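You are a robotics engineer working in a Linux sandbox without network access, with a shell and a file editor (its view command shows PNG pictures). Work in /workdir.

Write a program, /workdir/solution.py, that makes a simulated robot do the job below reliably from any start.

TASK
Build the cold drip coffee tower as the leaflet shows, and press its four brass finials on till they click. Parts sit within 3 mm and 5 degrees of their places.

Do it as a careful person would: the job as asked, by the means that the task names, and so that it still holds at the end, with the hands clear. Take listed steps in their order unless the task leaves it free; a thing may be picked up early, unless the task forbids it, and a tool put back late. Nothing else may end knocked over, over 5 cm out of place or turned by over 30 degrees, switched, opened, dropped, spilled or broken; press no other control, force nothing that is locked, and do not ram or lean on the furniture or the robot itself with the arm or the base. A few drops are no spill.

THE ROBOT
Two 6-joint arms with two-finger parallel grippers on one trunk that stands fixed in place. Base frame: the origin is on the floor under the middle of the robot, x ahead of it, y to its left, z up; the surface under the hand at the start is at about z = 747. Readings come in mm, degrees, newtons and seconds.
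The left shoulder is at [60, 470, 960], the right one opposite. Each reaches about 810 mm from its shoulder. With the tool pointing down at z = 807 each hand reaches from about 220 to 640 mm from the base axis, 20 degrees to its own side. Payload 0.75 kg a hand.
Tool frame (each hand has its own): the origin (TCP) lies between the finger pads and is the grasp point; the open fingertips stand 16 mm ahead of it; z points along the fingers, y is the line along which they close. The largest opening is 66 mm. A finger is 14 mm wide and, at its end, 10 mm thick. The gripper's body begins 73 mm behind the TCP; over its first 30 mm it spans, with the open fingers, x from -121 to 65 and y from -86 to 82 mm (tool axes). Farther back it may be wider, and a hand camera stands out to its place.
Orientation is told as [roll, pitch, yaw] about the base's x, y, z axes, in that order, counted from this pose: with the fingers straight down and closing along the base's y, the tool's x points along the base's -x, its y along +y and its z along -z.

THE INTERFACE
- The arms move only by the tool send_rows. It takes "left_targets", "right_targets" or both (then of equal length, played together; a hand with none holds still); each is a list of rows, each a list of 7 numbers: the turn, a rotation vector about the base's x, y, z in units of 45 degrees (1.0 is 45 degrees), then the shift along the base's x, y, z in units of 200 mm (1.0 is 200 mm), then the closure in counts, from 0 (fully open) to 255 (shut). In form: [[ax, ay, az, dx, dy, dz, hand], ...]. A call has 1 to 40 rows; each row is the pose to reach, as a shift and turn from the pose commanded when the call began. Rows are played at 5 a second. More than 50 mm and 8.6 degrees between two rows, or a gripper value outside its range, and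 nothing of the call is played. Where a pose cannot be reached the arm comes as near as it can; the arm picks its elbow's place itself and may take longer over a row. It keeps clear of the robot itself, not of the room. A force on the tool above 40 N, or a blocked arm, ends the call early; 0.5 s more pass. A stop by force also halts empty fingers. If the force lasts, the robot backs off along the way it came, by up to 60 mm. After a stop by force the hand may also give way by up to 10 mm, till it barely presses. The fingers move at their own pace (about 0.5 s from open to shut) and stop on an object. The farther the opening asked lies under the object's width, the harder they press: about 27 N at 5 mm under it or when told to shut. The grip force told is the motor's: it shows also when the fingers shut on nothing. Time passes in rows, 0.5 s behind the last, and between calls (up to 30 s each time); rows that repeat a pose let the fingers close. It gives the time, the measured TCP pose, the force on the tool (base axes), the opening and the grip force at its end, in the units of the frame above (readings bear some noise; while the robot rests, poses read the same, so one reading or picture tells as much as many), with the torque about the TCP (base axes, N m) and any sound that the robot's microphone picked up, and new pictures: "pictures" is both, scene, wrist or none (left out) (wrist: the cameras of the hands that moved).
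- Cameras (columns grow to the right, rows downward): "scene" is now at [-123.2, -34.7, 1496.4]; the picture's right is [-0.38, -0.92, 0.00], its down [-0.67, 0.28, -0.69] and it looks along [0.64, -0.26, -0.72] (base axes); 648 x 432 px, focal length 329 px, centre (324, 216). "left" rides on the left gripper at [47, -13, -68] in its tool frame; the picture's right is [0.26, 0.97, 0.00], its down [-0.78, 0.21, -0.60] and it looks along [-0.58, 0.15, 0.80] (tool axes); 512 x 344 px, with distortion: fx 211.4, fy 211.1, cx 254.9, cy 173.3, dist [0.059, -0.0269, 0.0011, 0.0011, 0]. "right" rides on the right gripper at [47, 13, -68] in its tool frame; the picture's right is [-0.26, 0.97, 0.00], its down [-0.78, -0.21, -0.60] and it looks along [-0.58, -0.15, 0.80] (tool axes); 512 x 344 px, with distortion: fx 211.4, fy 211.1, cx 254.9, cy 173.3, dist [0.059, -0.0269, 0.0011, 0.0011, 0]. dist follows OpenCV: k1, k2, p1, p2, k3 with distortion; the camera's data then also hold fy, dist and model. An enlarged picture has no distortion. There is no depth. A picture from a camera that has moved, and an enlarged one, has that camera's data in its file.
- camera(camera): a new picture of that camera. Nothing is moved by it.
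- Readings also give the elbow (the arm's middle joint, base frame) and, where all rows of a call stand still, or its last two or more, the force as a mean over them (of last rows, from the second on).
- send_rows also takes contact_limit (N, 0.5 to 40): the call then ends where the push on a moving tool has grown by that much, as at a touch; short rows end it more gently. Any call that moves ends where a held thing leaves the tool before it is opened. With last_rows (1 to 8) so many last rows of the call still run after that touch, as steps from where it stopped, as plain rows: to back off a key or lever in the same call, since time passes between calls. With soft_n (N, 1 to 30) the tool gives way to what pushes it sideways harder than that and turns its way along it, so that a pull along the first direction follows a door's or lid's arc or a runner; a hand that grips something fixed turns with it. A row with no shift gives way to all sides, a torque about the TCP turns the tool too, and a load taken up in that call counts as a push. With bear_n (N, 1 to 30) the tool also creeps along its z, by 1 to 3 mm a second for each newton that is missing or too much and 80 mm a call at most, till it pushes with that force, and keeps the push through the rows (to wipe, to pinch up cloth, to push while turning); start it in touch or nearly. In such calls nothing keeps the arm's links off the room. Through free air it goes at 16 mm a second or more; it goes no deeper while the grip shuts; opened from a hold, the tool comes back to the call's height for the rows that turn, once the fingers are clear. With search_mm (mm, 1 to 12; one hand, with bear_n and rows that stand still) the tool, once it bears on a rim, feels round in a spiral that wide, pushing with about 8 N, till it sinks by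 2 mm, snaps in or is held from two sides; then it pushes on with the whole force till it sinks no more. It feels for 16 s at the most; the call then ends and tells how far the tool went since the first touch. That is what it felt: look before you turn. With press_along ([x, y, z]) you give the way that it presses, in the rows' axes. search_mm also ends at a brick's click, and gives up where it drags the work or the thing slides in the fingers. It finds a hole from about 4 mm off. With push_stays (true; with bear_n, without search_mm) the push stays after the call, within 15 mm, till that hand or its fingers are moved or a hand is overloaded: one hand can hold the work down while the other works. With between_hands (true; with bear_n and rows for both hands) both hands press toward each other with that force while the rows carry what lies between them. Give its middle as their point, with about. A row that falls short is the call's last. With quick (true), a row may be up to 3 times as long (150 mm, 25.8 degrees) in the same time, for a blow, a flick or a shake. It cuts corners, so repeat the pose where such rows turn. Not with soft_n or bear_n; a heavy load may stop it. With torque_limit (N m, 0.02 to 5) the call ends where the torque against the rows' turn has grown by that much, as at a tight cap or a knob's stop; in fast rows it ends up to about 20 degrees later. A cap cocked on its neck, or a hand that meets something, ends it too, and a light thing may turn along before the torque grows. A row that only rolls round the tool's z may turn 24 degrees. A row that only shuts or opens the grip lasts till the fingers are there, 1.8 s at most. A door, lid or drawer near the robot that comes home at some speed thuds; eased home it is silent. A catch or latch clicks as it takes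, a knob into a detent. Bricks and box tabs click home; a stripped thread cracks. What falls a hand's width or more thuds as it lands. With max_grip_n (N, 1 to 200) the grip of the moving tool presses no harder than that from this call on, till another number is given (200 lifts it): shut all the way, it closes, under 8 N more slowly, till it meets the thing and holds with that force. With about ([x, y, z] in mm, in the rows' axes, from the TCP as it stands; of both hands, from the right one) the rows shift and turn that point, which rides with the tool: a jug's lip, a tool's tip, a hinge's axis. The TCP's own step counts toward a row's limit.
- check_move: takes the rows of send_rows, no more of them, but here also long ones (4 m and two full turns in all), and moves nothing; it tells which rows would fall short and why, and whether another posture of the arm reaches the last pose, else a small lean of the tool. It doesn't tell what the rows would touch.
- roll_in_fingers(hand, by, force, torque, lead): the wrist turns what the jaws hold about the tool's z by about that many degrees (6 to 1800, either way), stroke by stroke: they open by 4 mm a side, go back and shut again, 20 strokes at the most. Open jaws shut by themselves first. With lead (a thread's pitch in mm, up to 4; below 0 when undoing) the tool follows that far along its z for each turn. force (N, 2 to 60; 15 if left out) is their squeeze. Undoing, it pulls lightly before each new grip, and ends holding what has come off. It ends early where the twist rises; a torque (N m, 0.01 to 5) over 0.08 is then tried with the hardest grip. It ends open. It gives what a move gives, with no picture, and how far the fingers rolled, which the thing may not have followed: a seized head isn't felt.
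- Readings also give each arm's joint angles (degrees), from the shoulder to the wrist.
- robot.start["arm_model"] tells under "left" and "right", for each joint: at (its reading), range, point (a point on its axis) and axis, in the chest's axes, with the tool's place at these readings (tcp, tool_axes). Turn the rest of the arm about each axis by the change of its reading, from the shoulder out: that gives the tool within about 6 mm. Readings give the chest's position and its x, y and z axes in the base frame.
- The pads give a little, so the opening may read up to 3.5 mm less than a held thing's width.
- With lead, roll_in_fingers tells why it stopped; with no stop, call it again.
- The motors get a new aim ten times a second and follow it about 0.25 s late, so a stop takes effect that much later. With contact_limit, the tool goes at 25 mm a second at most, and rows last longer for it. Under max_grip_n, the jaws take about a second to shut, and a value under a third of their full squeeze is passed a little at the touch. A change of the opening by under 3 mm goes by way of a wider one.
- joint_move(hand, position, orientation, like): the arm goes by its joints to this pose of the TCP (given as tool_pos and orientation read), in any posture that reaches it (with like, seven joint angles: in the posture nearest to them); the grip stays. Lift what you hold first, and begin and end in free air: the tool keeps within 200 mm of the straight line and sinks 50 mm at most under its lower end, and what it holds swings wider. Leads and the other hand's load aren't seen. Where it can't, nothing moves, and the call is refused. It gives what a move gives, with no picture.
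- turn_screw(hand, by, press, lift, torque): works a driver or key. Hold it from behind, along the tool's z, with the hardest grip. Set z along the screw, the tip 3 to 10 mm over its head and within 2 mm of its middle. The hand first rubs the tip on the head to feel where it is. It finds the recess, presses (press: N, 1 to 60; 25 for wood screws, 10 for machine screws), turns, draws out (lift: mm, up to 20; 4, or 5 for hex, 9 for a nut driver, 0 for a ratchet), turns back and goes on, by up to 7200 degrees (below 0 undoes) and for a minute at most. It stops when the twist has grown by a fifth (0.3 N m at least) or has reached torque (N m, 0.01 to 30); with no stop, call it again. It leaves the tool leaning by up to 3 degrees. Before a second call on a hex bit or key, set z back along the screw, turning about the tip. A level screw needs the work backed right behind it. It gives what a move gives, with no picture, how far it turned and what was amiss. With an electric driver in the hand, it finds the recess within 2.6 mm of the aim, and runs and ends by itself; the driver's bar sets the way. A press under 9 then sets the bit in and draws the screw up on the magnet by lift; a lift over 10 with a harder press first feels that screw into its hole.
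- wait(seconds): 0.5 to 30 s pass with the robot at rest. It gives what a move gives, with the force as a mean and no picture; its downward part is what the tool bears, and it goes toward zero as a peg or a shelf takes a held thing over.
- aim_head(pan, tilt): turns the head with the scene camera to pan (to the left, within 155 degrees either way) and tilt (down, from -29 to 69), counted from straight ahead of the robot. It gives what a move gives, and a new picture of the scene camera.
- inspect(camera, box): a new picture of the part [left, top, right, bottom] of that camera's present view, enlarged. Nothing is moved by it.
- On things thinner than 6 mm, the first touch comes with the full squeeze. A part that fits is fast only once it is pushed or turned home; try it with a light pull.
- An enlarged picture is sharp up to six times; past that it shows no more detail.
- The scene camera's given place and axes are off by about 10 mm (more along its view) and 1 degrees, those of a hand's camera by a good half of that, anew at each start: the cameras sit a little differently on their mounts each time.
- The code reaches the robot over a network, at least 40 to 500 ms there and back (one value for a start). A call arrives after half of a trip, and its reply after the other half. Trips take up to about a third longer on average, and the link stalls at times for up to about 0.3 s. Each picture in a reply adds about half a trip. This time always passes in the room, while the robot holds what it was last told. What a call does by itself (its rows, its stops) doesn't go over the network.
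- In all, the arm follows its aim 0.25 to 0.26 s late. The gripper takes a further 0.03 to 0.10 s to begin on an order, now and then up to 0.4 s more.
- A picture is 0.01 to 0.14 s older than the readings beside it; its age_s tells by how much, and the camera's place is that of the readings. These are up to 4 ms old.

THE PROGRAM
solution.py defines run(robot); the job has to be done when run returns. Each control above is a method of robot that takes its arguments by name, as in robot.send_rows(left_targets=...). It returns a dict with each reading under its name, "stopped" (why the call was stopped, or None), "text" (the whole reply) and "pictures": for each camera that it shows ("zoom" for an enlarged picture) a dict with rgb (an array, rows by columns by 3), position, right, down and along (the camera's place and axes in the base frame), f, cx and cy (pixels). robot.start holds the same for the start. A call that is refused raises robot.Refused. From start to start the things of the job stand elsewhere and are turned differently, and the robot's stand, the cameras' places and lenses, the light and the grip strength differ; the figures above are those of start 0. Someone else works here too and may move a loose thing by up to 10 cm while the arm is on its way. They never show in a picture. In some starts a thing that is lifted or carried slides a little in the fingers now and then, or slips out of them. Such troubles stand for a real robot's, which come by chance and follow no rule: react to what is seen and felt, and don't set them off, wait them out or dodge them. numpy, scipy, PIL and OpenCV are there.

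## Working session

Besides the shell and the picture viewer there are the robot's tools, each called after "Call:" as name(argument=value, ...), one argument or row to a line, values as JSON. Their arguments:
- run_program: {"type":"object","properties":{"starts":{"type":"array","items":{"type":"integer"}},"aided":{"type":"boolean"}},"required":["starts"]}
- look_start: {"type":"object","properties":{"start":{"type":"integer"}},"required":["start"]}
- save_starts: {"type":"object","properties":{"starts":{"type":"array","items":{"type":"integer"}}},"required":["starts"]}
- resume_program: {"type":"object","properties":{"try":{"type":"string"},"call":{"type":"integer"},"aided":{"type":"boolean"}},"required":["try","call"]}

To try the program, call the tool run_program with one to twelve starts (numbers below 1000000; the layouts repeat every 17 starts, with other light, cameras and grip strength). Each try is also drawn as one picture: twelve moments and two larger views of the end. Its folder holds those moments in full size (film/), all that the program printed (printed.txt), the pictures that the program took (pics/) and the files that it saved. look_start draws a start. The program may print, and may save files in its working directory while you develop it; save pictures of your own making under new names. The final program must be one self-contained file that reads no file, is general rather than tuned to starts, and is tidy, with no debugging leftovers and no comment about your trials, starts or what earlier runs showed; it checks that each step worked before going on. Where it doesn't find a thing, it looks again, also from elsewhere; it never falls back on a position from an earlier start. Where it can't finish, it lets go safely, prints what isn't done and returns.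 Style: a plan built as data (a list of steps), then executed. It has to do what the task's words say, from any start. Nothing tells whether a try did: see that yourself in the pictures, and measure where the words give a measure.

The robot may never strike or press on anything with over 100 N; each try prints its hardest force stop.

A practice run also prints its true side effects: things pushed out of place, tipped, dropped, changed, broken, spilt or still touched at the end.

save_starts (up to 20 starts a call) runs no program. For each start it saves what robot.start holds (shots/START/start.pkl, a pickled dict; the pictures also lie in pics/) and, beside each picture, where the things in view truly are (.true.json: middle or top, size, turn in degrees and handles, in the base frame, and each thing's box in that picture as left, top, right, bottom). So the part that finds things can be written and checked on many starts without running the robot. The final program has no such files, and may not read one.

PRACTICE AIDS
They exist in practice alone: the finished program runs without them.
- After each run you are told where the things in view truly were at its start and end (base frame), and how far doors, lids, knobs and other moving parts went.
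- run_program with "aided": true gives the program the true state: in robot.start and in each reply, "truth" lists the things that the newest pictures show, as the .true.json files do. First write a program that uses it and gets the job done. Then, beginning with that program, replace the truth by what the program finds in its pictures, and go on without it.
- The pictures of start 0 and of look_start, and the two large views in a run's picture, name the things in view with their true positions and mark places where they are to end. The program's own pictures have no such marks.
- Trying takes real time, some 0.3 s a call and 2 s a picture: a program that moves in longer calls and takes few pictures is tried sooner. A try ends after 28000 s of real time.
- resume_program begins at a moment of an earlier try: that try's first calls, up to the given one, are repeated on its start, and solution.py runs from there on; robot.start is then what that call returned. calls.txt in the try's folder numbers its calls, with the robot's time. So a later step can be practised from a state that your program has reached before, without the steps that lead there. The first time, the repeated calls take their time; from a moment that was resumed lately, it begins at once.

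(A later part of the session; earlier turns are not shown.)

```bash
cd /workdir; ls; wc -l src/*; cat build.sh; cat dbg.py
```

```text
__pycache__
build.sh
dbg.py
dev.py
drop.py
exp
mont.py
ov.py
pics
runs
shots
solution.py
src
src_026
src_030
start0
sub.py
   85 src/10_maths.py
  197 src/20_shapes.py
  139 src/30_view.py
   51 src/35_arm.py
  146 src/40_belief.py
   94 src/45_find.py
  197 src/50_hand.py
  136 src/60_world.py
   79 src/65_survey.py
  205 src/70_planner.py
  118 src/75_looking.py
  124 src/77_again.py
  294 src/80_steps.py
  134 src/90_plan.py
 1999 total
#!/bin/bash
# build.sh [extra files]: dev build; build.sh final: clean build
cd /workdir
if [ "$1" = final ]; then cat src/[0-9]*.py > solution.py; else cat src/[0-9]*.py dbg.py "$@" > solution.py; fi
python3 -m py_compile solution.py && wc -l solution.py

# ================= development logging =================
import os, time, pickle, traceback
np.set_printoptions(precision=1, suppress=True, linewidth=200)
os.makedirs('ov', exist_ok=True)
_LOG = open('log.txt', 'w'); _S = dict(n=0, k=0, t=0, w=None, fits=[])
def L(*a): print(*a, file=_LOG, flush=True)
_call = World.call
def call(self, control, **k):
    _S['w'] = self
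    try: r = _call(self, control, **k)
    except Setback as e: L('REFUSED', e); raise
    _S['n'] += 1; _S['t'] = r.get('t', _S['t'])
    if 'left_tool_pos' in r:
        hs = [h for h in HANDS if h + '_targets' in k or k.get('hand') == h]
        extra = [l for l in r['text'].split('\n') if not l.startswith(('t:', 'left', 'right', 'chest', 'head', 'truth'))]
        L(f"#{_S['n']} t{_S['t']:.0f} {control[:4]}", *[f"{h[0]} x{len(k.get(h + '_targets', []))} p{self.hands[h].pose()[:3, 3]} F{self.hands[h].force} g{self.hands[h].opening} {r[h + '_grasp_force']}" for h in hs], r['stopped'] or '', str(extra)[:200] if extra else '')
    if r.get('truth'): _S['truth'] = r['truth']
    return r
World.call = call
_D = []
_send = Hand.send
def send(self, commands, *a, **o):
    q0 = self.joints.copy(); t0 = _S['t']; c0 = self.command.copy()
    r = _send(self, commands, *a, **o)
    _D.append(dict(n=_S['n'], hand=self.name, q0=q0, q=self.joints.copy(), c0=c0, cs=np.array(commands), t=_S['t'], F=self.force, T=r[self.name + '_ft_torque'], held=self.held and self.held.kind, path=_S.pop('path', None), free=_S.pop('free', None), ways=self.ways.copy(), sag=self.sag.copy()))
    return r
Hand.send = send
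_follow = Hand.follow
def follow(self, path, stride=FINE_STRIDE, free=True):
    _S['path'], _S['free'] = np.array(path), free
    return _follow(self, path, stride, free)
Hand.follow = follow
_fit = World.fit
def fit(self, view, body, needed=SEEN):
    before = inverse(self.cameras[view.camera].pose()) @ body.pose()
    q = _fit(self, view, body, needed)
    if q is not None and needed < 9:
        d = inverse(before) @ inverse(self.cameras[view.camera].pose()) @ body.pose()
        view.__dict__.setdefault('fits', []).append((body, q, length(d[:3, 3]), length(turn_of(d))))
    return q
World.fit = fit
_picture = World.picture
def _flush(self):
    for v in _S.pop('views', []):
        fits = getattr(v, 'fits', [])
        if not fits: continue
        k = 2 if v.size[0] < 700 else 1
        im = cv2.resize(v.rgb[:, :, ::-1].clip(0, 255).astype(np.uint8), None, fx=k, fy=k, interpolation=cv2.INTER_CUBIC)
        B = self.bodies(); fr = self.cameras[v.camera].pose()
        for o in v.outlines(fr, self.scene(), [B.index(f[0]) for f in fits if f[0] in B], 8).values():
            off, wt = v.edge_offsets(o, 2)
            for p, a, b in zip(o.pixels, off, wt): cv2.circle(im, tuple(int(x) for x in ((p + .5) * k - .5) * 16), 22, (0, 255, 0) if b > .3 and abs(a) < 1 else (0, 0, 255), -1, cv2.LINE_AA, 4)
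        cv2.imwrite(f"ov/{v.n:04d}_{v.camera}.jpg", im, [1, 88])
        L(f"  [{v.n}] {v.camera} f{v.focal[0]:.0f}:", ' '.join(f"{getattr(b, 'kind', 'hand')[:5].strip()} {q:.2f}/{d:.1f}/{a:.1f}" for b, q, d, a in fits))
def picture(self, *a):
    v = _picture(self, *a)
    if v is not None: v.n = _S['n']; _S.setdefault('views', []).append(v)
    return v
World.picture = picture
_look = World.look
def look(self, *a):
    r = _look(self, *a); _flush(self); return r
World.look = look
def _wrap(name, info=lambda *a: ''):
    f = globals()[name]
    def g(*a, **k):
        L(f">> {name} {info(*a)} (cpu {time.process_time():.0f})")
        try: return f(*a, **k)
        except Setback as e: L('!! Setback in', name, e); raise
        finally: _flush(_S['w'])
    globals()[name] = g
import sys, types, io, resource
class _P(pickle.Pickler):
    def persistent_id(self, o):
        if o is _S['w'].robot: return 'robot'
        if isinstance(o, type) and globals().get(o.__name__) is o and o.__module__ == __name__: return 'class ' + o.__name__
    def reducer_override(self, o):
        if isinstance(o, World): o = copy.copy(o); o.failures = []
        if type(o).__module__ == __name__ and not isinstance(o, (type, tuple)):
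            d = dict(o.__dict__)
            if isinstance(o, View): d['rgb'] = None; d['blurred'] = {}
            return (object.__new__, (type(o),), d)
        return NotImplemented
def _snap(w):
    _P(open(f"state_{_S['n']:04d}.pkl", 'wb')).dump(w); return ''
def _load(path, robot):
    class U(pickle.Unpickler):
        def persistent_load(self, p): return robot if p == 'robot' else globals()[p[6:]]
    w = U(open(path, 'rb')).load()
    for t in w.things: t.solids = SHAPES[t.kind]
    w.failures = []
    return w
def RESUME(path):
    global prepare
    def prepare(world):
        w = _load('/workdir/runs/' + path, world.robot); world.__dict__ = w.__dict__; _S['w'] = world; _S['n'] = int(path[-8:-4])
        for h in world.hands.values(): h.world = world
_wrap('bring', lambda w, s: s.name + _snap(w))
_wrap('find_again', lambda w, t: t.kind + _snap(w))
_wrap('in_the_way', lambda w, t: t.kind)
_wrap('find_hidden')
_wrap('set_aside', lambda w, t: t.kind + _snap(w))
_wrap('pick', lambda w, m: f"{m.part.kind} {m.hand.name} tilt {180 - lean_of(m.grasp):.0f} h {m.grip.floor} jaw {m.jaw} cost {m.cost:.1f} at {m.part.pose()[:3, 3]}")
_wrap('place', lambda w, h, s: _S.update(seat=s) or f"{h.held.kind} seat {s.pose()[:3, 3]}")
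_las = look_closely
def look_closely(world, hand, part, point):
    r = _las(world, hand, part, point); p = part.pose(); _flush(world)
    L(f"  == {'held' if hand.held else 'FREE'} {part.kind} q{r.get(part, -1):.2f} part-seat {(p - _S['seat'].pose())[:3, 3]} lean {lean_of(p):.1f} corr {world.belief.mean[part.own]}"); return r
_search = search
def search(*a):
    r = _search(*a); L('  search', a[0].camera, ' '.join(f'{f.merit:.2f}{f.pose[:2, 3].round()}' for f in r[:5])); return r
_run = run
def run(robot):
    try: _run(robot)
    except Exception as e: print(traceback.format_exc()[-400:] if not isinstance(e, Setback) else f'END {e}'); L(traceback.format_exc())
    w = _S['w']; _snap(w); pickle.dump(_D, open('moves.pkl', 'wb')); print('calls', _S['n'], 't', _S['t'], 'cpu', round(time.process_time()), 'MB', resource.getrusage(0).ru_maxrss // 1024)
    for h in w.hands.values(): L(h.name, 'offsets', w.belief.mean[h.own[:9]], 'sag', h.sag.round(2).tolist(), h.friction.round(2).tolist())
```

```bash
cd /workdir; cat src/10_maths.py src/20_shapes.py src/30_view.py
```

```text
"""Builds the cold drip coffee tower with two soft arms, guided by the head and hand cameras.

Lengths are in mm and angles in degrees. Poses are 4 x 4 matrices.
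"""
import contextlib
import copy
import functools
import itertools
from collections import namedtuple

import cv2
import numpy as np
from scipy.spatial import ConvexHull
from scipy.spatial.distance import cdist
from scipy.spatial.transform import Rotation

TABLE = 747.0
HANDS = ("left", "right")
X, Y, Z = np.eye(3)
RANDOM = np.random.default_rng(0)


# ---------------------------------------------------------------- poses

def rotation(vector):
    return cv2.Rodrigues(np.radians(np.asarray(vector, float)))[0]


def turn_of(matrix):
    return np.degrees(Rotation.from_matrix(matrix[:3, :3]).as_rotvec())


def pose(position=(0, 0, 0), turn=(0, 0, 0)):
    """The pose at a position, turned by a rotation vector or a matrix."""
    result = np.eye(4)
    result[:3, :3] = turn if np.ndim(turn) == 2 else rotation(turn)
    result[:3, 3] = position
    return result


def inverse(frame):
    return pose(-frame[:3, 3] @ frame[:3, :3], frame[:3, :3].T)


def carry(frame, points):
    return np.asarray(points, float) @ frame[:3, :3].T + frame[:3, 3]


def shifted(frame, shift):
    return pose(frame[:3, 3] + shift, frame[:3, :3])


def difference(goal, frame):
    """Shift and rotation vector, in outer axes, that take a frame to a goal."""
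    return np.r_[goal[:3, 3] - frame[:3, 3], turn_of(goal[:3, :3] @ frame[:3, :3].T)]


def moved(frame, step):
    return pose(frame[:3, 3] + step[:3], rotation(step[3:]) @ frame[:3, :3])


def dot(first, second):
    return np.einsum("...i,...i", first, second)


def length(vectors):
    return np.sqrt(dot(vectors, vectors))


def unit(vectors):
    return vectors / np.maximum(length(vectors), 1e-9)[..., None]


def bearing(vector):
    return np.degrees(np.arctan2(vector[1], vector[0]))


def lean_of(frame):
    return np.degrees(np.arccos(np.clip(frame[2, 2], -1, 1)))


def grid(*axes):
    return np.stack(np.meshgrid(*axes, indexing="ij"), -1).reshape(-1, len(axes))


# ---------------------------------------------------------------- shapes

# The colour of each material, facing up and facing sideways, counted from the table's colour:
# brightness, red over green and green over blue, all logarithmic.
COLOURS = {
    "unknown": [(0.1, 0.12, -0.03), (0.1, 0.12, -0.03)],
    "table": [(0.0, 0.0, 0.0), (0.0, 0.0, 0.0)],
    "walnut": [(-0.08, 0.41, 0.07), (-0.75, 0.36, 0.12)],
    "beech": [(0.10, 0.38, 0.23), (-0.26, 0.43, 0.33)],
    "pine": [(0.45, 0.25, 0.13), (0.0, 0.25, 0.14)],
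    "brass": [(0.19, 0.34, 0.58), (-0.40, 0.41, 0.65)],
    "glass": [(0.30, 0.06, -0.05), (0.32, 0.05, -0.06)],
    "band": [(-0.45, -0.33, 0.19), (-0.47, -0.33, 0.19)],
    "blue": [(0.10, -0.05, -0.17), (0.15, -0.05, -0.16)],
    "white": [(0.66, 0.16, -0.04), (0.30, 0.15, -0.03)],
    "red": [(-0.15, 0.82, -0.04), (-0.75, 0.90, 0.07)],
    "black": [(-0.75, 0.15, -0.06), (-0.90, 0.15, -0.06)],
}
MATERIALS = list(COLOURS)
PALETTE = np.array(list(COLOURS.values()))


class Turned:
    """A solid of revolution, from its outline as (radius, height) points with the solid on the left."""

    def __init__(self, material, *outline, at=(0, 0)):
        self.material = MATERIALS.index(material)
        self.at = np.array([*at, 0.0])
        self.outline = np.array(outline, float)
        self.r, self.z = self.outline[:-1].T
        self.dr, dz = np.diff(self.outline, axis=0).T
        self.dz = np.where(dz == 0, 0.01, dz)
        self.facing = -self.dr / np.hypot(self.dr, self.dz)
        self.radius, self.top = self.outline.max(0)
        self.bottom = self.outline[:, 1].min()
        self.corners = self.at + grid((-self.radius, self.radius), (-self.radius, self.radius), (self.bottom, self.top))

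    def hit(self, eye, rays):
        """How far each ray goes to the surface, and how much the surface faces up there."""
        eye = eye - self.at
        slope = self.dr / self.dz
        radius = self.r + slope * (eye[2] - self.z)
        growth = slope * rays[:, 2:]
        a = (rays[:, :2] ** 2).sum(1)[:, None] - growth ** 2
        b = (rays[:, :2] @ eye[:2])[:, None] - radius * growth
        square = b * b - a * (eye[:2] @ eye[:2] - radius ** 2)
        root = np.sqrt(np.maximum(square, 0))
        reach = (np.stack([-root, root]) - b) / np.where(a == 0, 1e-9, a)
        share = (eye[2] + reach * rays[:, 2:] - self.z) / self.dz
        reach = np.where((square > 0) & (share >= 0) & (share <= 1) & (reach > 0), reach, np.inf).min(0)
        return reach.min(1), self.facing[reach.argmin(1)]

    def distance(self, points):
        """Roughly how far points are outside the solid, taken as a stack of cylinders."""
        radius, height = length(points[:, :2] - self.at[:2])[:, None], points[:, 2:]
        gaps = np.maximum(radius - self.r - np.maximum(self.dr, 0), np.maximum(self.z - height, height - self.z - self.dz))
        return np.where(self.dz > 0.1, gaps, np.inf).min(1)

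    def edges(self, eye, step):
        """Points and directions along the rims, and along the outline as seen from the eye."""
        eye = eye - self.at
        facing = np.arctan2(eye[1], eye[0])
        for radius, height in self.outline[self.outline[:, 0] > 0]:
            angle = facing + np.linspace(0, 2 * np.pi, int(np.clip(6.3 * radius / step, 8, 48)), endpoint=False)
            out = np.stack([np.cos(angle), np.sin(angle), 0 * angle], 1)
            yield self.at + radius * out + height * Z, np.cross(Z, out)
        for r, z, dr, dz in zip(self.r, self.z, self.dr, self.dz):
            cosine = (r + dr / dz * (eye[2] - z)) / (length(eye[:2]) + 1e-9)
            if abs(cosine) < 1 and dz > 0.4 * step:
                for angle in facing + np.arccos(cosine) * np.array([1, -1]):
                    out = np.array([np.cos(angle), np.sin(angle), 0])
                    yield line(self.at + r * out + z * Z, self.at + (r + dr) * out + (z + dz) * Z, step)


class Hull:
    """A convex solid, from its corners; round holes (x, y, radius) may pass through it along z."""

    def __init__(self, material, corners, holes=(), lines=()):
        self.material = MATERIALS.index(material)
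        self.corners = np.array(corners, float)
        self.planes = np.unique(ConvexHull(self.corners).equations.round(6), axis=0)
        self.holes = holes
        self.lines = np.array(lines, float)

    def hit(self, eye, rays):
        rate = rays @ self.planes[:, :3].T
        reach = -(self.planes[:, :3] @ eye + self.planes[:, 3]) / np.where(rate == 0, 1e-9, rate)
        entries = np.where(rate < 0, reach, -np.inf)
        entry = np.maximum(entries.max(1), 0)
        solid = (entry > 0) & (entry < np.where(rate >= 0, reach, np.inf).min(1))
        for x, y, radius in self.holes:
            solid &= length(eye[:2] + entry[:, None] * rays[:, :2] - (x, y)) > radius
        return np.where(solid, entry, np.inf), self.planes[entries.argmax(1), 2]

    def distance(self, points):
        gaps = (points @ self.planes[:, :3].T + self.planes[:, 3]).max(1)
        for x, y, radius in self.holes:
            gaps = np.maximum(gaps, radius - length(points[:, :2] - (x, y)))
        return gaps

    def edges(self, eye, step):
        return [line(start, end, step) for start, end in self.lines]


def line(start, end, step):
    count = int(np.clip(length(end - start) / step, 1, 20))
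    share = (np.arange(count) + 0.7) / (count + 0.4)
    return start + share[:, None] * (end - start), np.tile(unit(end - start), (count, 1))


def block(material, xs, ys, zs, holes=(), plain=False):
    corners = grid(xs, ys, zs)
    lines = [(a, b) for a, b in itertools.combinations(corners, 2) if (a != b).sum() == 1 and not plain]
    return Hull(material, corners, holes, lines)


def board(material, half, bottom, top, bevel, holes=()):
    """A square board with a bevel round its top."""
    rings = [np.array([(x, y, z) for x, y in ((r, r), (-r, r), (-r, -r), (r, -r))])
             for r, z in ((half, bottom), (half, top - bevel), (half - bevel, top))]
    lines = [pair for ring in rings[:2] for pair in zip(ring, np.roll(ring, 1, 0))] + list(zip(*rings[:2]))
    return Hull(material, np.vstack(rings), holes, lines)


@functools.lru_cache(maxsize=64)
def fingers(opening):
    """Both fingers in the tool's frame; their sharpest edges are drawn."""
    solids = []
    for side in (-1, 1):
        tip_1, tip_2, tip_3, tip_4, low_1, low_2, bend_1, bend_2, *rear = (np.array([
            (8.6, 0.1, 16), (-1.4, 0.1, 16), (8.6, 1.2, 16), (-1.4, 1.2, 16), (-23, 6, -45), (-23, 20, -45),
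            (16.8, 4.1, -25), (16.8, 19.5, -25), (30, 6, -48), (30, 22, -48), (-25, 8, -73), (-25, 22, -73),
            (30, 8, -73), (30, 22, -73)]) + Y * opening / 2) * (1, side, 1)
        solids += [Hull("black", [tip_1, tip_2, tip_3, tip_4, low_1, low_2, bend_1, bend_2],
                        lines=[(tip_1, tip_2), (tip_2, low_1), (tip_3, bend_2), (tip_1, bend_1)]),
                   Hull("black", [low_1, low_2, bend_1, bend_2, *rear])]
    return solids


def housing(hand):
    """The gripper behind its fingers: the rail, the wrist, the camera in use and the bracket opposite."""
    aside = -13 if hand == "left" else 13
    return [block("black", *sides, plain=True) for sides in (
        ((-20, 20), (-86, 86), (-100, -73)), ((-35, 35), (-45, 45), (-215, -100)),
        ((30, 65), (aside - 12, aside + 12), (-95, -73)), ((-121, -20), (-25, 25), (-125, -73)))]


def pin(bottom, top, at=(0, 0)):
    return Turned("brass", (3.6, bottom), (3.6, top - 0.8), (2.9, top), (0, top), at=at)


def pillar(height, top):
    return [Turned("beech", (0, 0), (8.5, 0), (8.5, height - 8), (9.5, height - 8), (9.5, height), (0, height)),
            pin(height, top)]


PINS = [(48, 48), (-48, 48), (-48, -48), (48, -48)]
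BASE_TOP, LONG, SHORT, PLATE = 20.3, 106.0, 66.0, 10.0
SHAPES = {
    "base": [board("walnut", 75, 4, BASE_TOP, 2), block("black", (-73, 73), (-73, 73), (0, 4), plain=True),
             Turned("brass", (35, BASE_TOP), (35, 24.3), (31.3, 24.3), (31.3, BASE_TOP)),
             *[pin(BASE_TOP, 36.2, at) for at in PINS]],
    "plate": [block("walnut", (-63, 63), (-63, 63), (0, PLATE), [(0, 0, 22.7)] + [(*at, 4.8) for at in PINS]),
              Turned("walnut", (22.7, PLATE), (22.7, 0)),
              *[Turned("black", (4.8, PLATE), (4.8, 0), at=at) for at in PINS]],
    "long pillar": pillar(LONG, 132),
    "short pillar": pillar(SHORT, 85),
    "carafe": [Turned("glass", (0, 0), (29, 0), (29, 33)), Turned("band", (29.2, 33), (29.2, 42.3)),
               Turned("glass", (29, 42.3), (29, 48), (22, 56), (22, 65), (0, 65))],
    "chamber": [Turned("glass", (0, 0), (5, 0), (5, 12), (22, 18.8), (22, 44.5)),
                Turned("brass", (22, 44.5), (28, 44.5), (28, 55.9), (22, 55.9)),
                Turned("glass", (22, 55.9), (22, 74))],
    "filter": [Turned("white", (0, 0), (18, 0), (18, 4.7), (2.4, 4.7), (2.4, 33.3), (6.3, 33.3), (6.3, 47), (0, 47))],
    "jar": [Turned("blue", (21.6, 32), (29, 32), (29, 92), (0, 92)),
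            Turned("brass", (0, 0), (2.6, 0), (4.6, 20), (21.6, 20), (21.6, 32))],
    "lid": [Turned("walnut", (0, 0), (25, 0), (25, 7), (29, 7), (29, 13), (11, 13), (11, 26), (5, 26)),
            Turned("black", (5, 26), (3.5, 24), (3.5, 0))],
    "needle": [Turned("brass", (0, 0), (2.5, 0), (2.5, 94.5)),
               Turned("red", (0, 94.5), (8.5, 94.5), (8.5, 107.6), (0, 107.6))],
    "finial": [Turned("brass", (0, 0), (8.7, 0), (8.7, 10), (8.1, 14), (6.5, 17.3), (3.8, 19.9), (0, 20.9))],
    "rack": [block("pine", (-100, 100), (-45, 45), (0, 10))],
    "stand": [block("pine", (-131, 38), (-36, 36), (0, 60), [(-92, 0, 23), (0, 0, 23)]),
              *[Turned("beech", (23, 60), (23, 0), at=(x, 0)) for x in (-92, 0)],
              block("pine", (38, 80), (-18, 18), (0, 39), [(62, 0, 3)])],
    "rails": [block("pine", (low, low + 10), (-155, 155), (0, 14), plain=True) for low in (-40, 30)],
    "leaflet": [Hull("white", [(x, y, z) for x in (-212, 212) for y, z in ((0, 0), (135, 265), (150, 0))],
                     lines=[((-212, 0, 0), (212, 0, 0)), ((-212, 0, 0), (-212, 90, 177)), ((212, 0, 0), (212, 90, 177))])],
}

# The parts that are laid out on a holder, each with its place there.
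LAID_OUT = {
    "rails": [("plate", (0, -80, 14)), ("plate", (0, 80, 14))],
    "rack": [(kind, (x, y, 10)) for kind, y in (("long pillar", 26), ("short pillar", -26)) for x in (-75, -25, 25, 75)],
    "stand": [("jar", (0, 0, 26)), ("needle", (62, 0, 5))],
}


# ---------------------------------------------------------------- pictures

Outline = namedtuple("Outline", "points pixels normals contrast")
Placed = namedtuple("Placed", "solids pose")
Sight = namedtuple("Sight", "view frame scene")
CONTRAST_WEIGHTS = np.array([0.5, 1.0, 1.0])


def log_colours(rgb):
    logs = np.log(rgb + np.float32(12))
    return np.stack([logs.mean(-1), logs[..., 0] - logs[..., 1], logs[..., 1] - logs[..., 2]], -1)


def sample(image, pixels):
    flat = pixels.reshape(len(pixels), -1, 2).astype(np.float32)
    values = cv2.remap(image, flat, None, cv2.INTER_LINEAR, borderMode=cv2.BORDER_REPLICATE)
    return values.reshape(pixels.shape[:-1] + image.shape[2:])


def cast(scene, eye, rays):
    """Distance, owner and expected colour of what each ray meets first."""
    depth = np.where(rays[:, 2] < 0, (TABLE - eye[2]) / np.minimum(rays[:, 2], -1e-6), 1e6)
    ground = eye + depth[:, None] * rays
    on_table = (abs(ground[:, 0] - 520) < 270) & (abs(ground[:, 1]) < 700)
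    material, facing, owner = on_table.astype(int), np.ones(len(rays)), np.full(len(rays), -1)
    for number, (solids, frame) in enumerate(scene):
        local_eye, local_rays = carry(inverse(frame), eye), rays @ frame[:3, :3]
        for solid in solids:
            middle = solid.corners.mean(0)
            towards = middle - local_eye
            near = towards @ towards - (local_rays @ towards) ** 2 < length(solid.corners - middle).max() ** 2
            if near.any():
                reach, up = solid.hit(local_eye, local_rays[near])
                first = reach < depth[near]
                which = np.flatnonzero(near)[first]
                depth[which] = reach[first]
                facing[which] = up[first] * frame[2, 2] + 0.7 * np.sqrt(abs(1 - up[first] ** 2)) * length(frame[2, :2])
                material[which], owner[which] = solid.material, number
    facing = np.maximum(facing, 0)[:, None]
    return depth, owner, PALETTE[material, 0] * facing + PALETTE[material, 1] * (1 - facing)


class View:
    """A picture with its lens, and the pose (right, down, along) that the robot gave for it."""

    def __init__(self, camera, picture):
        self.camera = camera
        self.given = pose(picture["position"], Rotation.from_matrix(
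            np.transpose([picture["right"], picture["down"], picture["along"]])).as_matrix())
        self.focal = np.array([picture["f"], picture.get("fy", picture["f"])])
        self.centre = np.array([picture["cx"], picture["cy"]]) - 0.5
        self.distortion = picture.get("dist")
        self.rgb = cv2.GaussianBlur(picture["rgb"].astype(np.float32), (0, 0), 0.6)
        self.size = np.array(self.rgb.shape[1::-1])
        self.blurred = {}

    def project(self, frame, points):
        return self.pixels(*carry(inverse(frame), points).T)

    def pixels(self, right, down, ahead):
        """Where points show that are given in the camera's own axes."""
        x, y = (values / np.maximum(ahead, 1e-3) for values in (right, down))
        if self.distortion is not None:
            k1, k2, p1, p2 = self.distortion[:4]
            square = np.minimum(x * x + y * y, 2.6)
            scale = 1 + k1 * square + k2 * square ** 2 + 2 * (p1 * np.clip(y, -2, 2) + p2 * np.clip(x, -2, 2))
            x, y = x * scale + p2 * square, y * scale + p1 * square
        return np.stack([x * self.focal[0] + self.centre[0], y * self.focal[1] + self.centre[1]], -1)

    def shows(self, pixels, margin=3):
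        inside = (pixels > margin) & (pixels < self.size - 1 - margin)
        return inside[..., 0] & inside[..., 1]

    def colours(self, blur):
        if blur not in self.blurred:
            self.blurred[blur] = cv2.GaussianBlur(log_colours(self.rgb), (0, 0), blur)
        return self.blurred[blur]

    def outlines(self, frame, scene, numbers, spacing=5.0):
        """For some things of a scene: the edges that should show, with the change of colour across each."""
        eye, parts = frame[:3, 3], []
        for number in numbers:
            solids, place = scene[number]
            step = spacing * length(place[:3, 3] - eye) / self.focal[0]
            for solid in solids:
                for points, directions in solid.edges(carry(inverse(place), eye), step):
                    parts.append((carry(place, points), directions @ place[:3, :3].T, np.full(len(points), number)))
        if not parts:
            return {}
        points, directions, owners = map(np.concatenate, zip(*parts))
        pixels = self.project(frame, points)
        inside = self.shows(pixels) & ((points - eye) @ frame[:3, 2] > 15)
        points, directions, owners, pixels = points[inside], directions[inside], owners[inside], pixels[inside]
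        distance, rays = length(points - eye), unit(points - eye)
        across = unit(np.cross(rays, directions)) * 1.2 / self.focal[0]
        normals = unit(self.project(frame, points + 0.01 * directions) - pixels)[:, ::-1] * (1, -1)
        aside = self.project(frame, eye + 100 * (rays + across)) - pixels
        normals *= np.sign((normals * aside).sum(1))[:, None]
        depth, owner, colour = (values.reshape(2, len(points), *values.shape[1:]) for values in
                                cast(scene, eye, unit(np.vstack([rays - across, rays + across]))))
        pixel = distance / self.focal[0]
        slack = np.where(owner == owners, 1.5 + 3 * pixel + np.sqrt(40 * pixel) * (owner[0] != owner[1]), 1 + 3 * pixel)
        contrast = colour[1] - colour[0]
        good = ((depth > distance - slack).all(0) & (owner == owners).any(0)
                & (length(contrast * CONTRAST_WEIGHTS) > 0.1))
        found = {number: good & (owners == number) for number in numbers}
        return {number: Outline(points[mine], pixels[mine], normals[mine], contrast[mine])
                for number, mine in found.items() if mine.sum() >= 5}

    def agreement(self, outline, pixels, blur):
        """From 0 to 1: how well the picture shows an outline at each of several placings (pixels) of it."""
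        colours, aside = self.colours(blur), outline.normals * 1.5 * blur
        change = (sample(colours, pixels + aside) - sample(colours, pixels - aside)) * CONTRAST_WEIGHTS
        return (likeness(change, outline.contrast * CONTRAST_WEIGHTS) * self.shows(pixels, 0)).mean(-1)

    def edge_offsets(self, outline, reach):
        """How far along its normal each edge of an outline truly lies, and how sure that is."""
        steps = np.arange(-reach - 2, reach + 2.1, 0.5)
        across = outline.pixels[:, None] + outline.normals[:, None] * steps[:, None]
        along = (outline.normals[:, ::-1] * (1, -1))[:, None]
        profile = sum(sample(self.rgb, across + k * along) for k in (-1, 0, 1)) / 3
        slope = length(profile[:, 4:-2] - profile[:, 2:-4])
        colours = log_colours(profile)
        change = (colours[:, 7:-1] - colours[:, 1:-7]) * CONTRAST_WEIGHTS
        peak = (slope[:, 1:-1] >= slope[:, 2:]) & (slope[:, 1:-1] > slope[:, :-2])
        merit = peak * np.maximum(likeness(change, (outline.contrast * CONTRAST_WEIGHTS)[:, None]), 0)
        steps = steps[4:-4]
        rows, best = np.arange(len(merit)), (merit * np.exp(-(steps / reach) ** 2)).argmax(1)
        before, at, after = (slope[rows, best + k] for k in range(3))
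        fraction = np.clip((before - after) / np.minimum(before - 2 * at + after, -1e-6), -1, 1)
        return steps[best] + 0.25 * fraction, merit[rows, best]


def likeness(change, expected):
    """Near 1 where a change of colour points the expected way and is at least half as large."""
    along = dot(change, expected) / length(expected)
    return np.clip(along / (0.5 * length(expected)), -0.3, 1) * np.abs(along) / (length(change) + 1e-6)
```

```bash
cd /workdir; cat src/35_arm.py src/40_belief.py src/45_find.py
```

```text
# ---------------------------------------------------------------- the arms' geometry

SHOULDERS = {"left": np.array([60.0, 470, 960]), "right": np.array([60.0, -470, 960])}
JOINT_AXES = np.array([Z, Y, Y, X, Y, X])
LINKS = np.array([(0, 0, 0), (59.55, 0, 300), (200, 0, 0), (100, 0, 0), (70, 0, 0), (129.7, 0, 0)])
JOINT_RANGE = np.array([(-167, 167), (-97, 69.5), (21, 171), (-75, 75), (-97, 118), (-170, 170)])
TOOL_DOWN = np.diag([-1.0, 1, -1])
FLANGE = rotation(-90 * Y) @ TOOL_DOWN
UPPER_ARM, FOREARM, WRIST_TO_TOOL = length(LINKS[1]), 300.0, 199.7
ELBOW_OFFSET = np.degrees(np.arctan2(LINKS[1, 0], LINKS[1, 2]))


def linkage(hand, joints):
    """The tool's pose, and each joint's place and axis."""
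    turn, place, places, axes = np.eye(3), SHOULDERS[hand], [], []
    for axis, angle, link in zip(JOINT_AXES, joints - (0, 0, 90, 0, 0, 0), LINKS):
        turn = turn @ rotation(axis * angle)
        places.append(place)
        axes.append(turn @ axis)
        place = place + turn @ link
    return pose(place, turn @ FLANGE), np.array(places), np.array(axes)


def jacobian(hand, joints):
    """The tool's shift and turn for each degree of each joint."""
    tool, places, axes = linkage(hand, joints)
    return np.hstack([np.radians(np.cross(axes, tool[:3, 3] - places)), axes]).T


def joints_for(hand, tool):
    """The elbow-up joint angles for a pose of the tool, or None if it is out of reach."""
    wrist = carry(tool, -WRIST_TO_TOOL * Z) - SHOULDERS[hand]
    span = length(wrist)
    if not 100 < span < UPPER_ARM + FOREARM:
        return None
    lift = np.degrees(np.arccos((UPPER_ARM ** 2 + span ** 2 - FOREARM ** 2) / (2 * UPPER_ARM * span)))
    bend = np.degrees(np.arccos((UPPER_ARM ** 2 + FOREARM ** 2 - span ** 2) / (2 * UPPER_ARM * FOREARM)))
    waist, elbow = bearing(wrist), 180 - bend + ELBOW_OFFSET
    shoulder = 90 - bearing((length(wrist[:2]), wrist[2])) - lift - ELBOW_OFFSET
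    rest = (rotation(waist * Z) @ rotation((shoulder + elbow - 90) * Y)).T @ tool[:3, :3] @ FLANGE.T
    side = 1 if rest[2, 0] < 0 else -1
    return np.array([waist, shoulder, elbow, bearing(side * np.array([-rest[2, 0], rest[1, 0]])),
                     side * np.degrees(np.arccos(np.clip(rest[0, 0], -1, 1))),
                     bearing(side * np.array([rest[0, 2], rest[0, 1]]))])


def attitude(heading, tilt):
    """The tool leaning out from straight down toward a heading, with its fingers closing level."""
    return rotation(heading * Z) @ rotation(-tilt * Y) @ TOOL_DOWN


# ---------------------------------------------------------------- what is believed about the world

class Belief:
    """One joint Gaussian over the small corrections of all cameras, arms and things."""

    def __init__(self):
        self.mean, self.covariance = np.zeros(0), np.zeros((0, 0))

    def add(self, spread):
        own = len(self.mean) + np.arange(len(spread))
        self.mean, self.covariance = np.pad(self.mean, (0, len(own))), np.pad(self.covariance, (0, len(own)))
        self.loosen(own, spread)
        return own

    def loosen(self, own, spread):
        self.covariance[own, own] += np.square(spread)

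    def fade(self, own, share, spread):
        """Keeps only a share of what is known about some corrections, whose natural spread is given."""
        self.mean[own] *= share
        self.covariance[own] *= share
        self.covariance[:, own] *= share
        self.loosen(own, np.sqrt(1 - share ** 2) * np.asarray(spread))

    def freeze(self, own):
        """Takes some corrections as exactly known."""
        self.covariance -= self.covariance[:, own] @ np.linalg.solve(self.covariance[np.ix_(own, own)], self.covariance[own])

    def slopes(self, body, other):
        """How the pose of a body, as seen from another and in its own axes, changes with the corrections."""
        def relative(values):
            return inverse(other.pose(values)) @ body.pose(values)

        back, slopes = inverse(relative(self.mean)), np.zeros((6, len(self.mean)))
        for index in set(body.corrections) | set(other.corrections):
            values = self.mean.copy()
            values[index] += 1e-3
            change = back @ relative(values)
            slopes[:, index] = np.r_[change[:3, 3], np.degrees(change[[2, 0, 1], [1, 2, 0]])] / 1e-3
        return slopes

    def learn(self, slopes, spread, information, pull):
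        gain = self.covariance @ slopes.T @ np.linalg.inv(np.eye(6) + information @ spread)
        self.mean = self.mean + gain @ pull
        self.covariance = self.covariance - gain @ information @ slopes @ self.covariance
        self.covariance = (self.covariance + self.covariance.T) / 2


class Body:
    """Something whose pose, counted from a parent (or the room), is known up to a small correction."""

    def __init__(self, belief, local, spread, parent=None):
        self.belief, self.local, self.parent = belief, local, parent
        self.own = belief.add(spread)

    @property
    def corrections(self):
        return [*self.own, *(self.parent.corrections if self.parent else ())]

    def pose(self, values=None):
        values = self.belief.mean if values is None else values
        local = self.local @ pose(*values[self.own].reshape(2, 3))
        return self.parent.pose(values) @ local if self.parent else local

    def put(self, frame, spread, parent=None):
        """Forgets where it was; it is now at a pose, and rides with a parent."""
        self.belief.fade(self.own, 0, spread)
        self.local, self.parent = inverse(parent.pose()) @ frame if parent else frame, parent

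    def loosen(self, frame, spread):
        """It may have shifted along and turned about the axes of a frame."""
        local = inverse(self.pose()) @ frame
        axes = local[:3, :3].T
        motions = np.block([[axes, 0 * axes], [np.radians(np.cross(local[:3, 3], axes)), axes]]).T * spread
        self.belief.covariance[np.ix_(self.own, self.own)] += motions @ motions.T

    def assume(self, frame, spread):
        """Takes it as known that it is at a pose, relative to its parent."""
        slopes, gap = np.eye(len(self.belief.mean))[self.own], inverse(self.pose()) @ frame
        information = np.diag(np.square(spread) ** -1.0)
        self.belief.learn(slopes, slopes @ self.belief.covariance @ slopes.T, information,
                          information @ np.r_[gap[:3, 3], turn_of(gap)])


class Thing(Body):
    def __init__(self, belief, kind, local, spread, parent=None):
        super().__init__(belief, local, spread, parent)
        self.kind, self.solids = kind, SHAPES[kind]


def displaced(view, frame, place, points, offsets):
    """The pixels of a thing's points for each of some small shifts and turns in its own axes."""
    local, relative = carry(inverse(place), points), inverse(frame) @ place
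    motions = np.array([axis + 0 * local for axis in np.eye(3)] + [np.radians(np.cross(axis, local)) for axis in np.eye(3)])
    return view.pixels(*(start + offsets @ (motions @ axis) for start, axis in zip(carry(relative, local).T, relative[:3, :3])))


def pixel_slopes(view, frame, place, outline):
    return np.moveaxis(displaced(view, frame, place, outline.points, np.eye(6) / 100) - outline.pixels, 0, -1) * 100


def rough_match(view, frame, place, outline, spread):
    """The most likely offset of a thing, by drawing offsets within their spread from coarse to fine."""
    outline = Outline(*(values[::1 + len(values) // 70] for values in outline))
    slopes, root = pixel_slopes(view, frame, place, outline), np.linalg.cholesky(spread)
    _, gains, axes = np.linalg.svd(slopes.reshape(-1, 6) @ root / np.sqrt(len(slopes)), full_matrices=False)
    if gains[0] < 0.8:
        return np.zeros(6)
    best, width = np.zeros((1, 6)), np.full(6, 1.5)
    for blur in [blur for blur in (8, 4, 2, 1) if blur == 1 or blur < gains[0] / 2]:
        for _ in range(2):
            count = int(np.clip(60 * np.prod(np.maximum(gains * width / blur, 1)), 150, 3000))
            draws = np.vstack([best, best[RANDOM.integers(len(best), size=count)]
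                               + RANDOM.normal(size=(count, 6)) * width * (gains > 0.3 * blur)])
            pixels = displaced(view, frame, place, outline.points, draws @ axes @ root.T)
            merit = view.agreement(outline, pixels, blur) - 0.006 * (draws ** 2).sum(1)
            best, width = draws[np.argsort(-merit)[:12]], np.minimum(width, 1.3 * blur / gains)
    return root @ axes.T @ best[0]


def match(sight, number, spread, rough):
    """Fits one thing of a scene to a picture. Gives the quality, information and pull, or None if it is hidden."""
    view, frame, scene, offset = sight.view, sight.frame, list(sight.scene), np.zeros(6)
    solids, start = scene[number]
    for reach in (None, 3.5, 2.0) if rough else (3.5, 2.0):
        place = start @ pose(*offset.reshape(2, 3))
        scene[number] = Placed(solids, place)
        outline = view.outlines(frame, scene, [number]).get(number)
        if outline is None or len(outline.points) < 8:
            return None
        if reach is None:
            offset = rough_match(view, frame, place, outline, spread)
            continue
        slopes = np.einsum("nk,nki->ni", outline.normals, pixel_slopes(view, frame, place, outline))
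        gaps, sureness = view.edge_offsets(outline, reach)
        noise = np.hypot(0.35, 0.12 * view.focal[0] / length(outline.points - frame[:3, 3]))
        gaps, misfit = gaps + slopes @ offset, gaps
        for tolerance in (reach, 0.5 * reach, 0.3 * reach):
            weights = sureness / (1 + (misfit / np.maximum(tolerance, noise)) ** 2) ** 2
            weights = weights / noise ** 2 * min(1.0, 40 / len(weights))
            information, pull = slopes.T @ (slopes * weights[:, None]), slopes.T @ (weights * gaps)
            offset = spread @ np.linalg.solve(np.eye(6) + information @ spread, pull)
            misfit = gaps - slopes @ offset
    return (sureness * np.exp(-0.5 * (misfit / (0.4 + noise)) ** 2)).mean(), information, pull


# ---------------------------------------------------------------- finding things

TABLE_HUE = np.array([-0.14, 0.10])
Find = namedtuple("Find", "merit pose shown", defaults=[1.0])


def set_at(place, group):
    return [Placed(solids, place @ local) for solids, local in group]


def corners_of(group):
    return np.vstack([carry(frame, solid.corners) for solids, frame in group for solid in solids])


def scan(sight, group, place, offsets, blur):
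    """How well a picture shows a group of things at each offset from a place."""
    view, frame, scene = sight
    numbers = range(len(scene), len(scene) + len(group))
    outlines = view.outlines(frame, scene + set_at(place, group), numbers, 3 + 2 * blur)
    if not outlines:
        return np.zeros(len(offsets))
    outline = Outline(*(np.concatenate(values) for values in zip(*outlines.values())))
    outline = Outline(*(values[::1 + int(len(values) * blur / 250)] for values in outline))
    local = (offsets.reshape(-1, 3) @ place[:3, :3]).reshape(-1, 6)
    return view.agreement(outline, displaced(view, frame, place, outline.points, local), blur)


def hue_fit(sight, group, place):
    """How well the colours inside a group's outline suit it, and the share of it that shows."""
    (view, frame, scene), corners, group = sight, corners_of(group), set_at(place, group)
    points = carry(place, RANDOM.uniform(corners.min(0), corners.max(0), (300, 3)))
    rays, pixels = unit(points - frame[:3, 3]), view.project(frame, points)
    _, owner, colour = cast(scene + group, frame[:3, 3], rays)
    shown = (owner >= len(scene)) & view.shows(pixels)
    if not shown.any():
        return 0.0, 0.0
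    misfit = length(sample(view.colours(1), pixels[shown])[:, 1:] - TABLE_HUE - colour[shown, 1:])
    allowed = 0.06 + 0.25 * length(colour[shown, 1:])
    return np.exp(-0.5 * (misfit / allowed) ** 2).mean(), shown.sum() / (cast(group, frame[:3, 3], rays)[1] >= 0).sum()


def coarseness(sight, group, point):
    """The size of a group, and the blur in pixels and the step in mm that suit a search for it near a point."""
    size, pixel = length(corners_of(group[:1])[:, :2]).max(), length(sight.frame[:3, 3] - point) / sight.view.focal[0]
    blur = int(np.clip(2 ** np.round(np.log2(size / pixel / 15)), 2, 4))
    return size, blur, 1.5 * blur * pixel


def polish(sight, group, place, turning):
    """Shifts a group, and turns it if that matters, till it suits a picture best."""
    size, blur, step = coarseness(sight, group, place[:3, 3])
    for level in (blur, blur / 2, blur / 4, 1):
        span = np.linspace(-1, 1, 7) * step * level / blur
        near = grid(span, span, [0], [0], [0], 1.5 * np.degrees(span / size) if turning else [0])
        merits = scan(sight, group, place, near, max(level, 1))
        place = moved(place, near[merits.argmax()])
    fit, shown = hue_fit(sight, group, place)
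    return Find(merits.max() * np.sqrt(fit * min(1, 1.5 * shown)), place, shown)


def search(sight, group, area, yaws, level=TABLE, count=8):
    """The best places for a group on a level, within an area (x from, x to, y from, y to) and among some yaws."""
    centre = np.array([np.mean(area[:2]), np.mean(area[2:]), level])
    size, blur, step = coarseness(sight, group, centre)
    widths = np.subtract(area[1::2], area[::2])
    counts = np.ceil(widths / length(sight.frame[:3, 3] - centre) * 7)
    cell, gap, finds = widths / counts, min(size, 40), []
    offsets = grid(*(np.arange(-width / 2, width / 2, step) for width in cell), *[[0]] * 4)
    for corner, yaw in itertools.product(grid(*map(np.arange, counts)), yaws):
        place = pose([*(area[::2] + (corner + 0.5) * cell), level], yaw * Z)
        merits = scan(sight._replace(scene=[]), group, place, offsets, blur)
        for _ in range(5):
            best = merits.argmax()
            finds.append(Find(merits[best], shifted(place, offsets[best, :3])))
            merits[length(offsets - offsets[best]) < gap] = -1
    return distinct([polish(sight, group, find.pose, len(yaws) > 1) for find in distinct(finds, gap)[:count]], gap)


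def distinct(finds, gap):
    kept = []
    for find in sorted(finds, key=lambda find: -find.merit)[:200]:
        if all(length(find.pose[:3, 3] - other.pose[:3, 3]) > gap or find.pose[0, :2] @ other.pose[0, :2] < 0
               for other in kept):
            kept.append(find)
    return kept


def stitched(overview, tiles, boxes):
    """One picture from four enlarged quarters, each brought to the brightness of the overview."""
    parts = [tile["rgb"] * np.float32(overview["rgb"][top:bottom, left:right].mean() / tile["rgb"].mean())
             for tile, (left, top, right, bottom) in zip(tiles, boxes)]
    return {**tiles[0], "rgb": np.vstack([np.hstack(parts[:2]), np.hstack(parts[2:])])}
```

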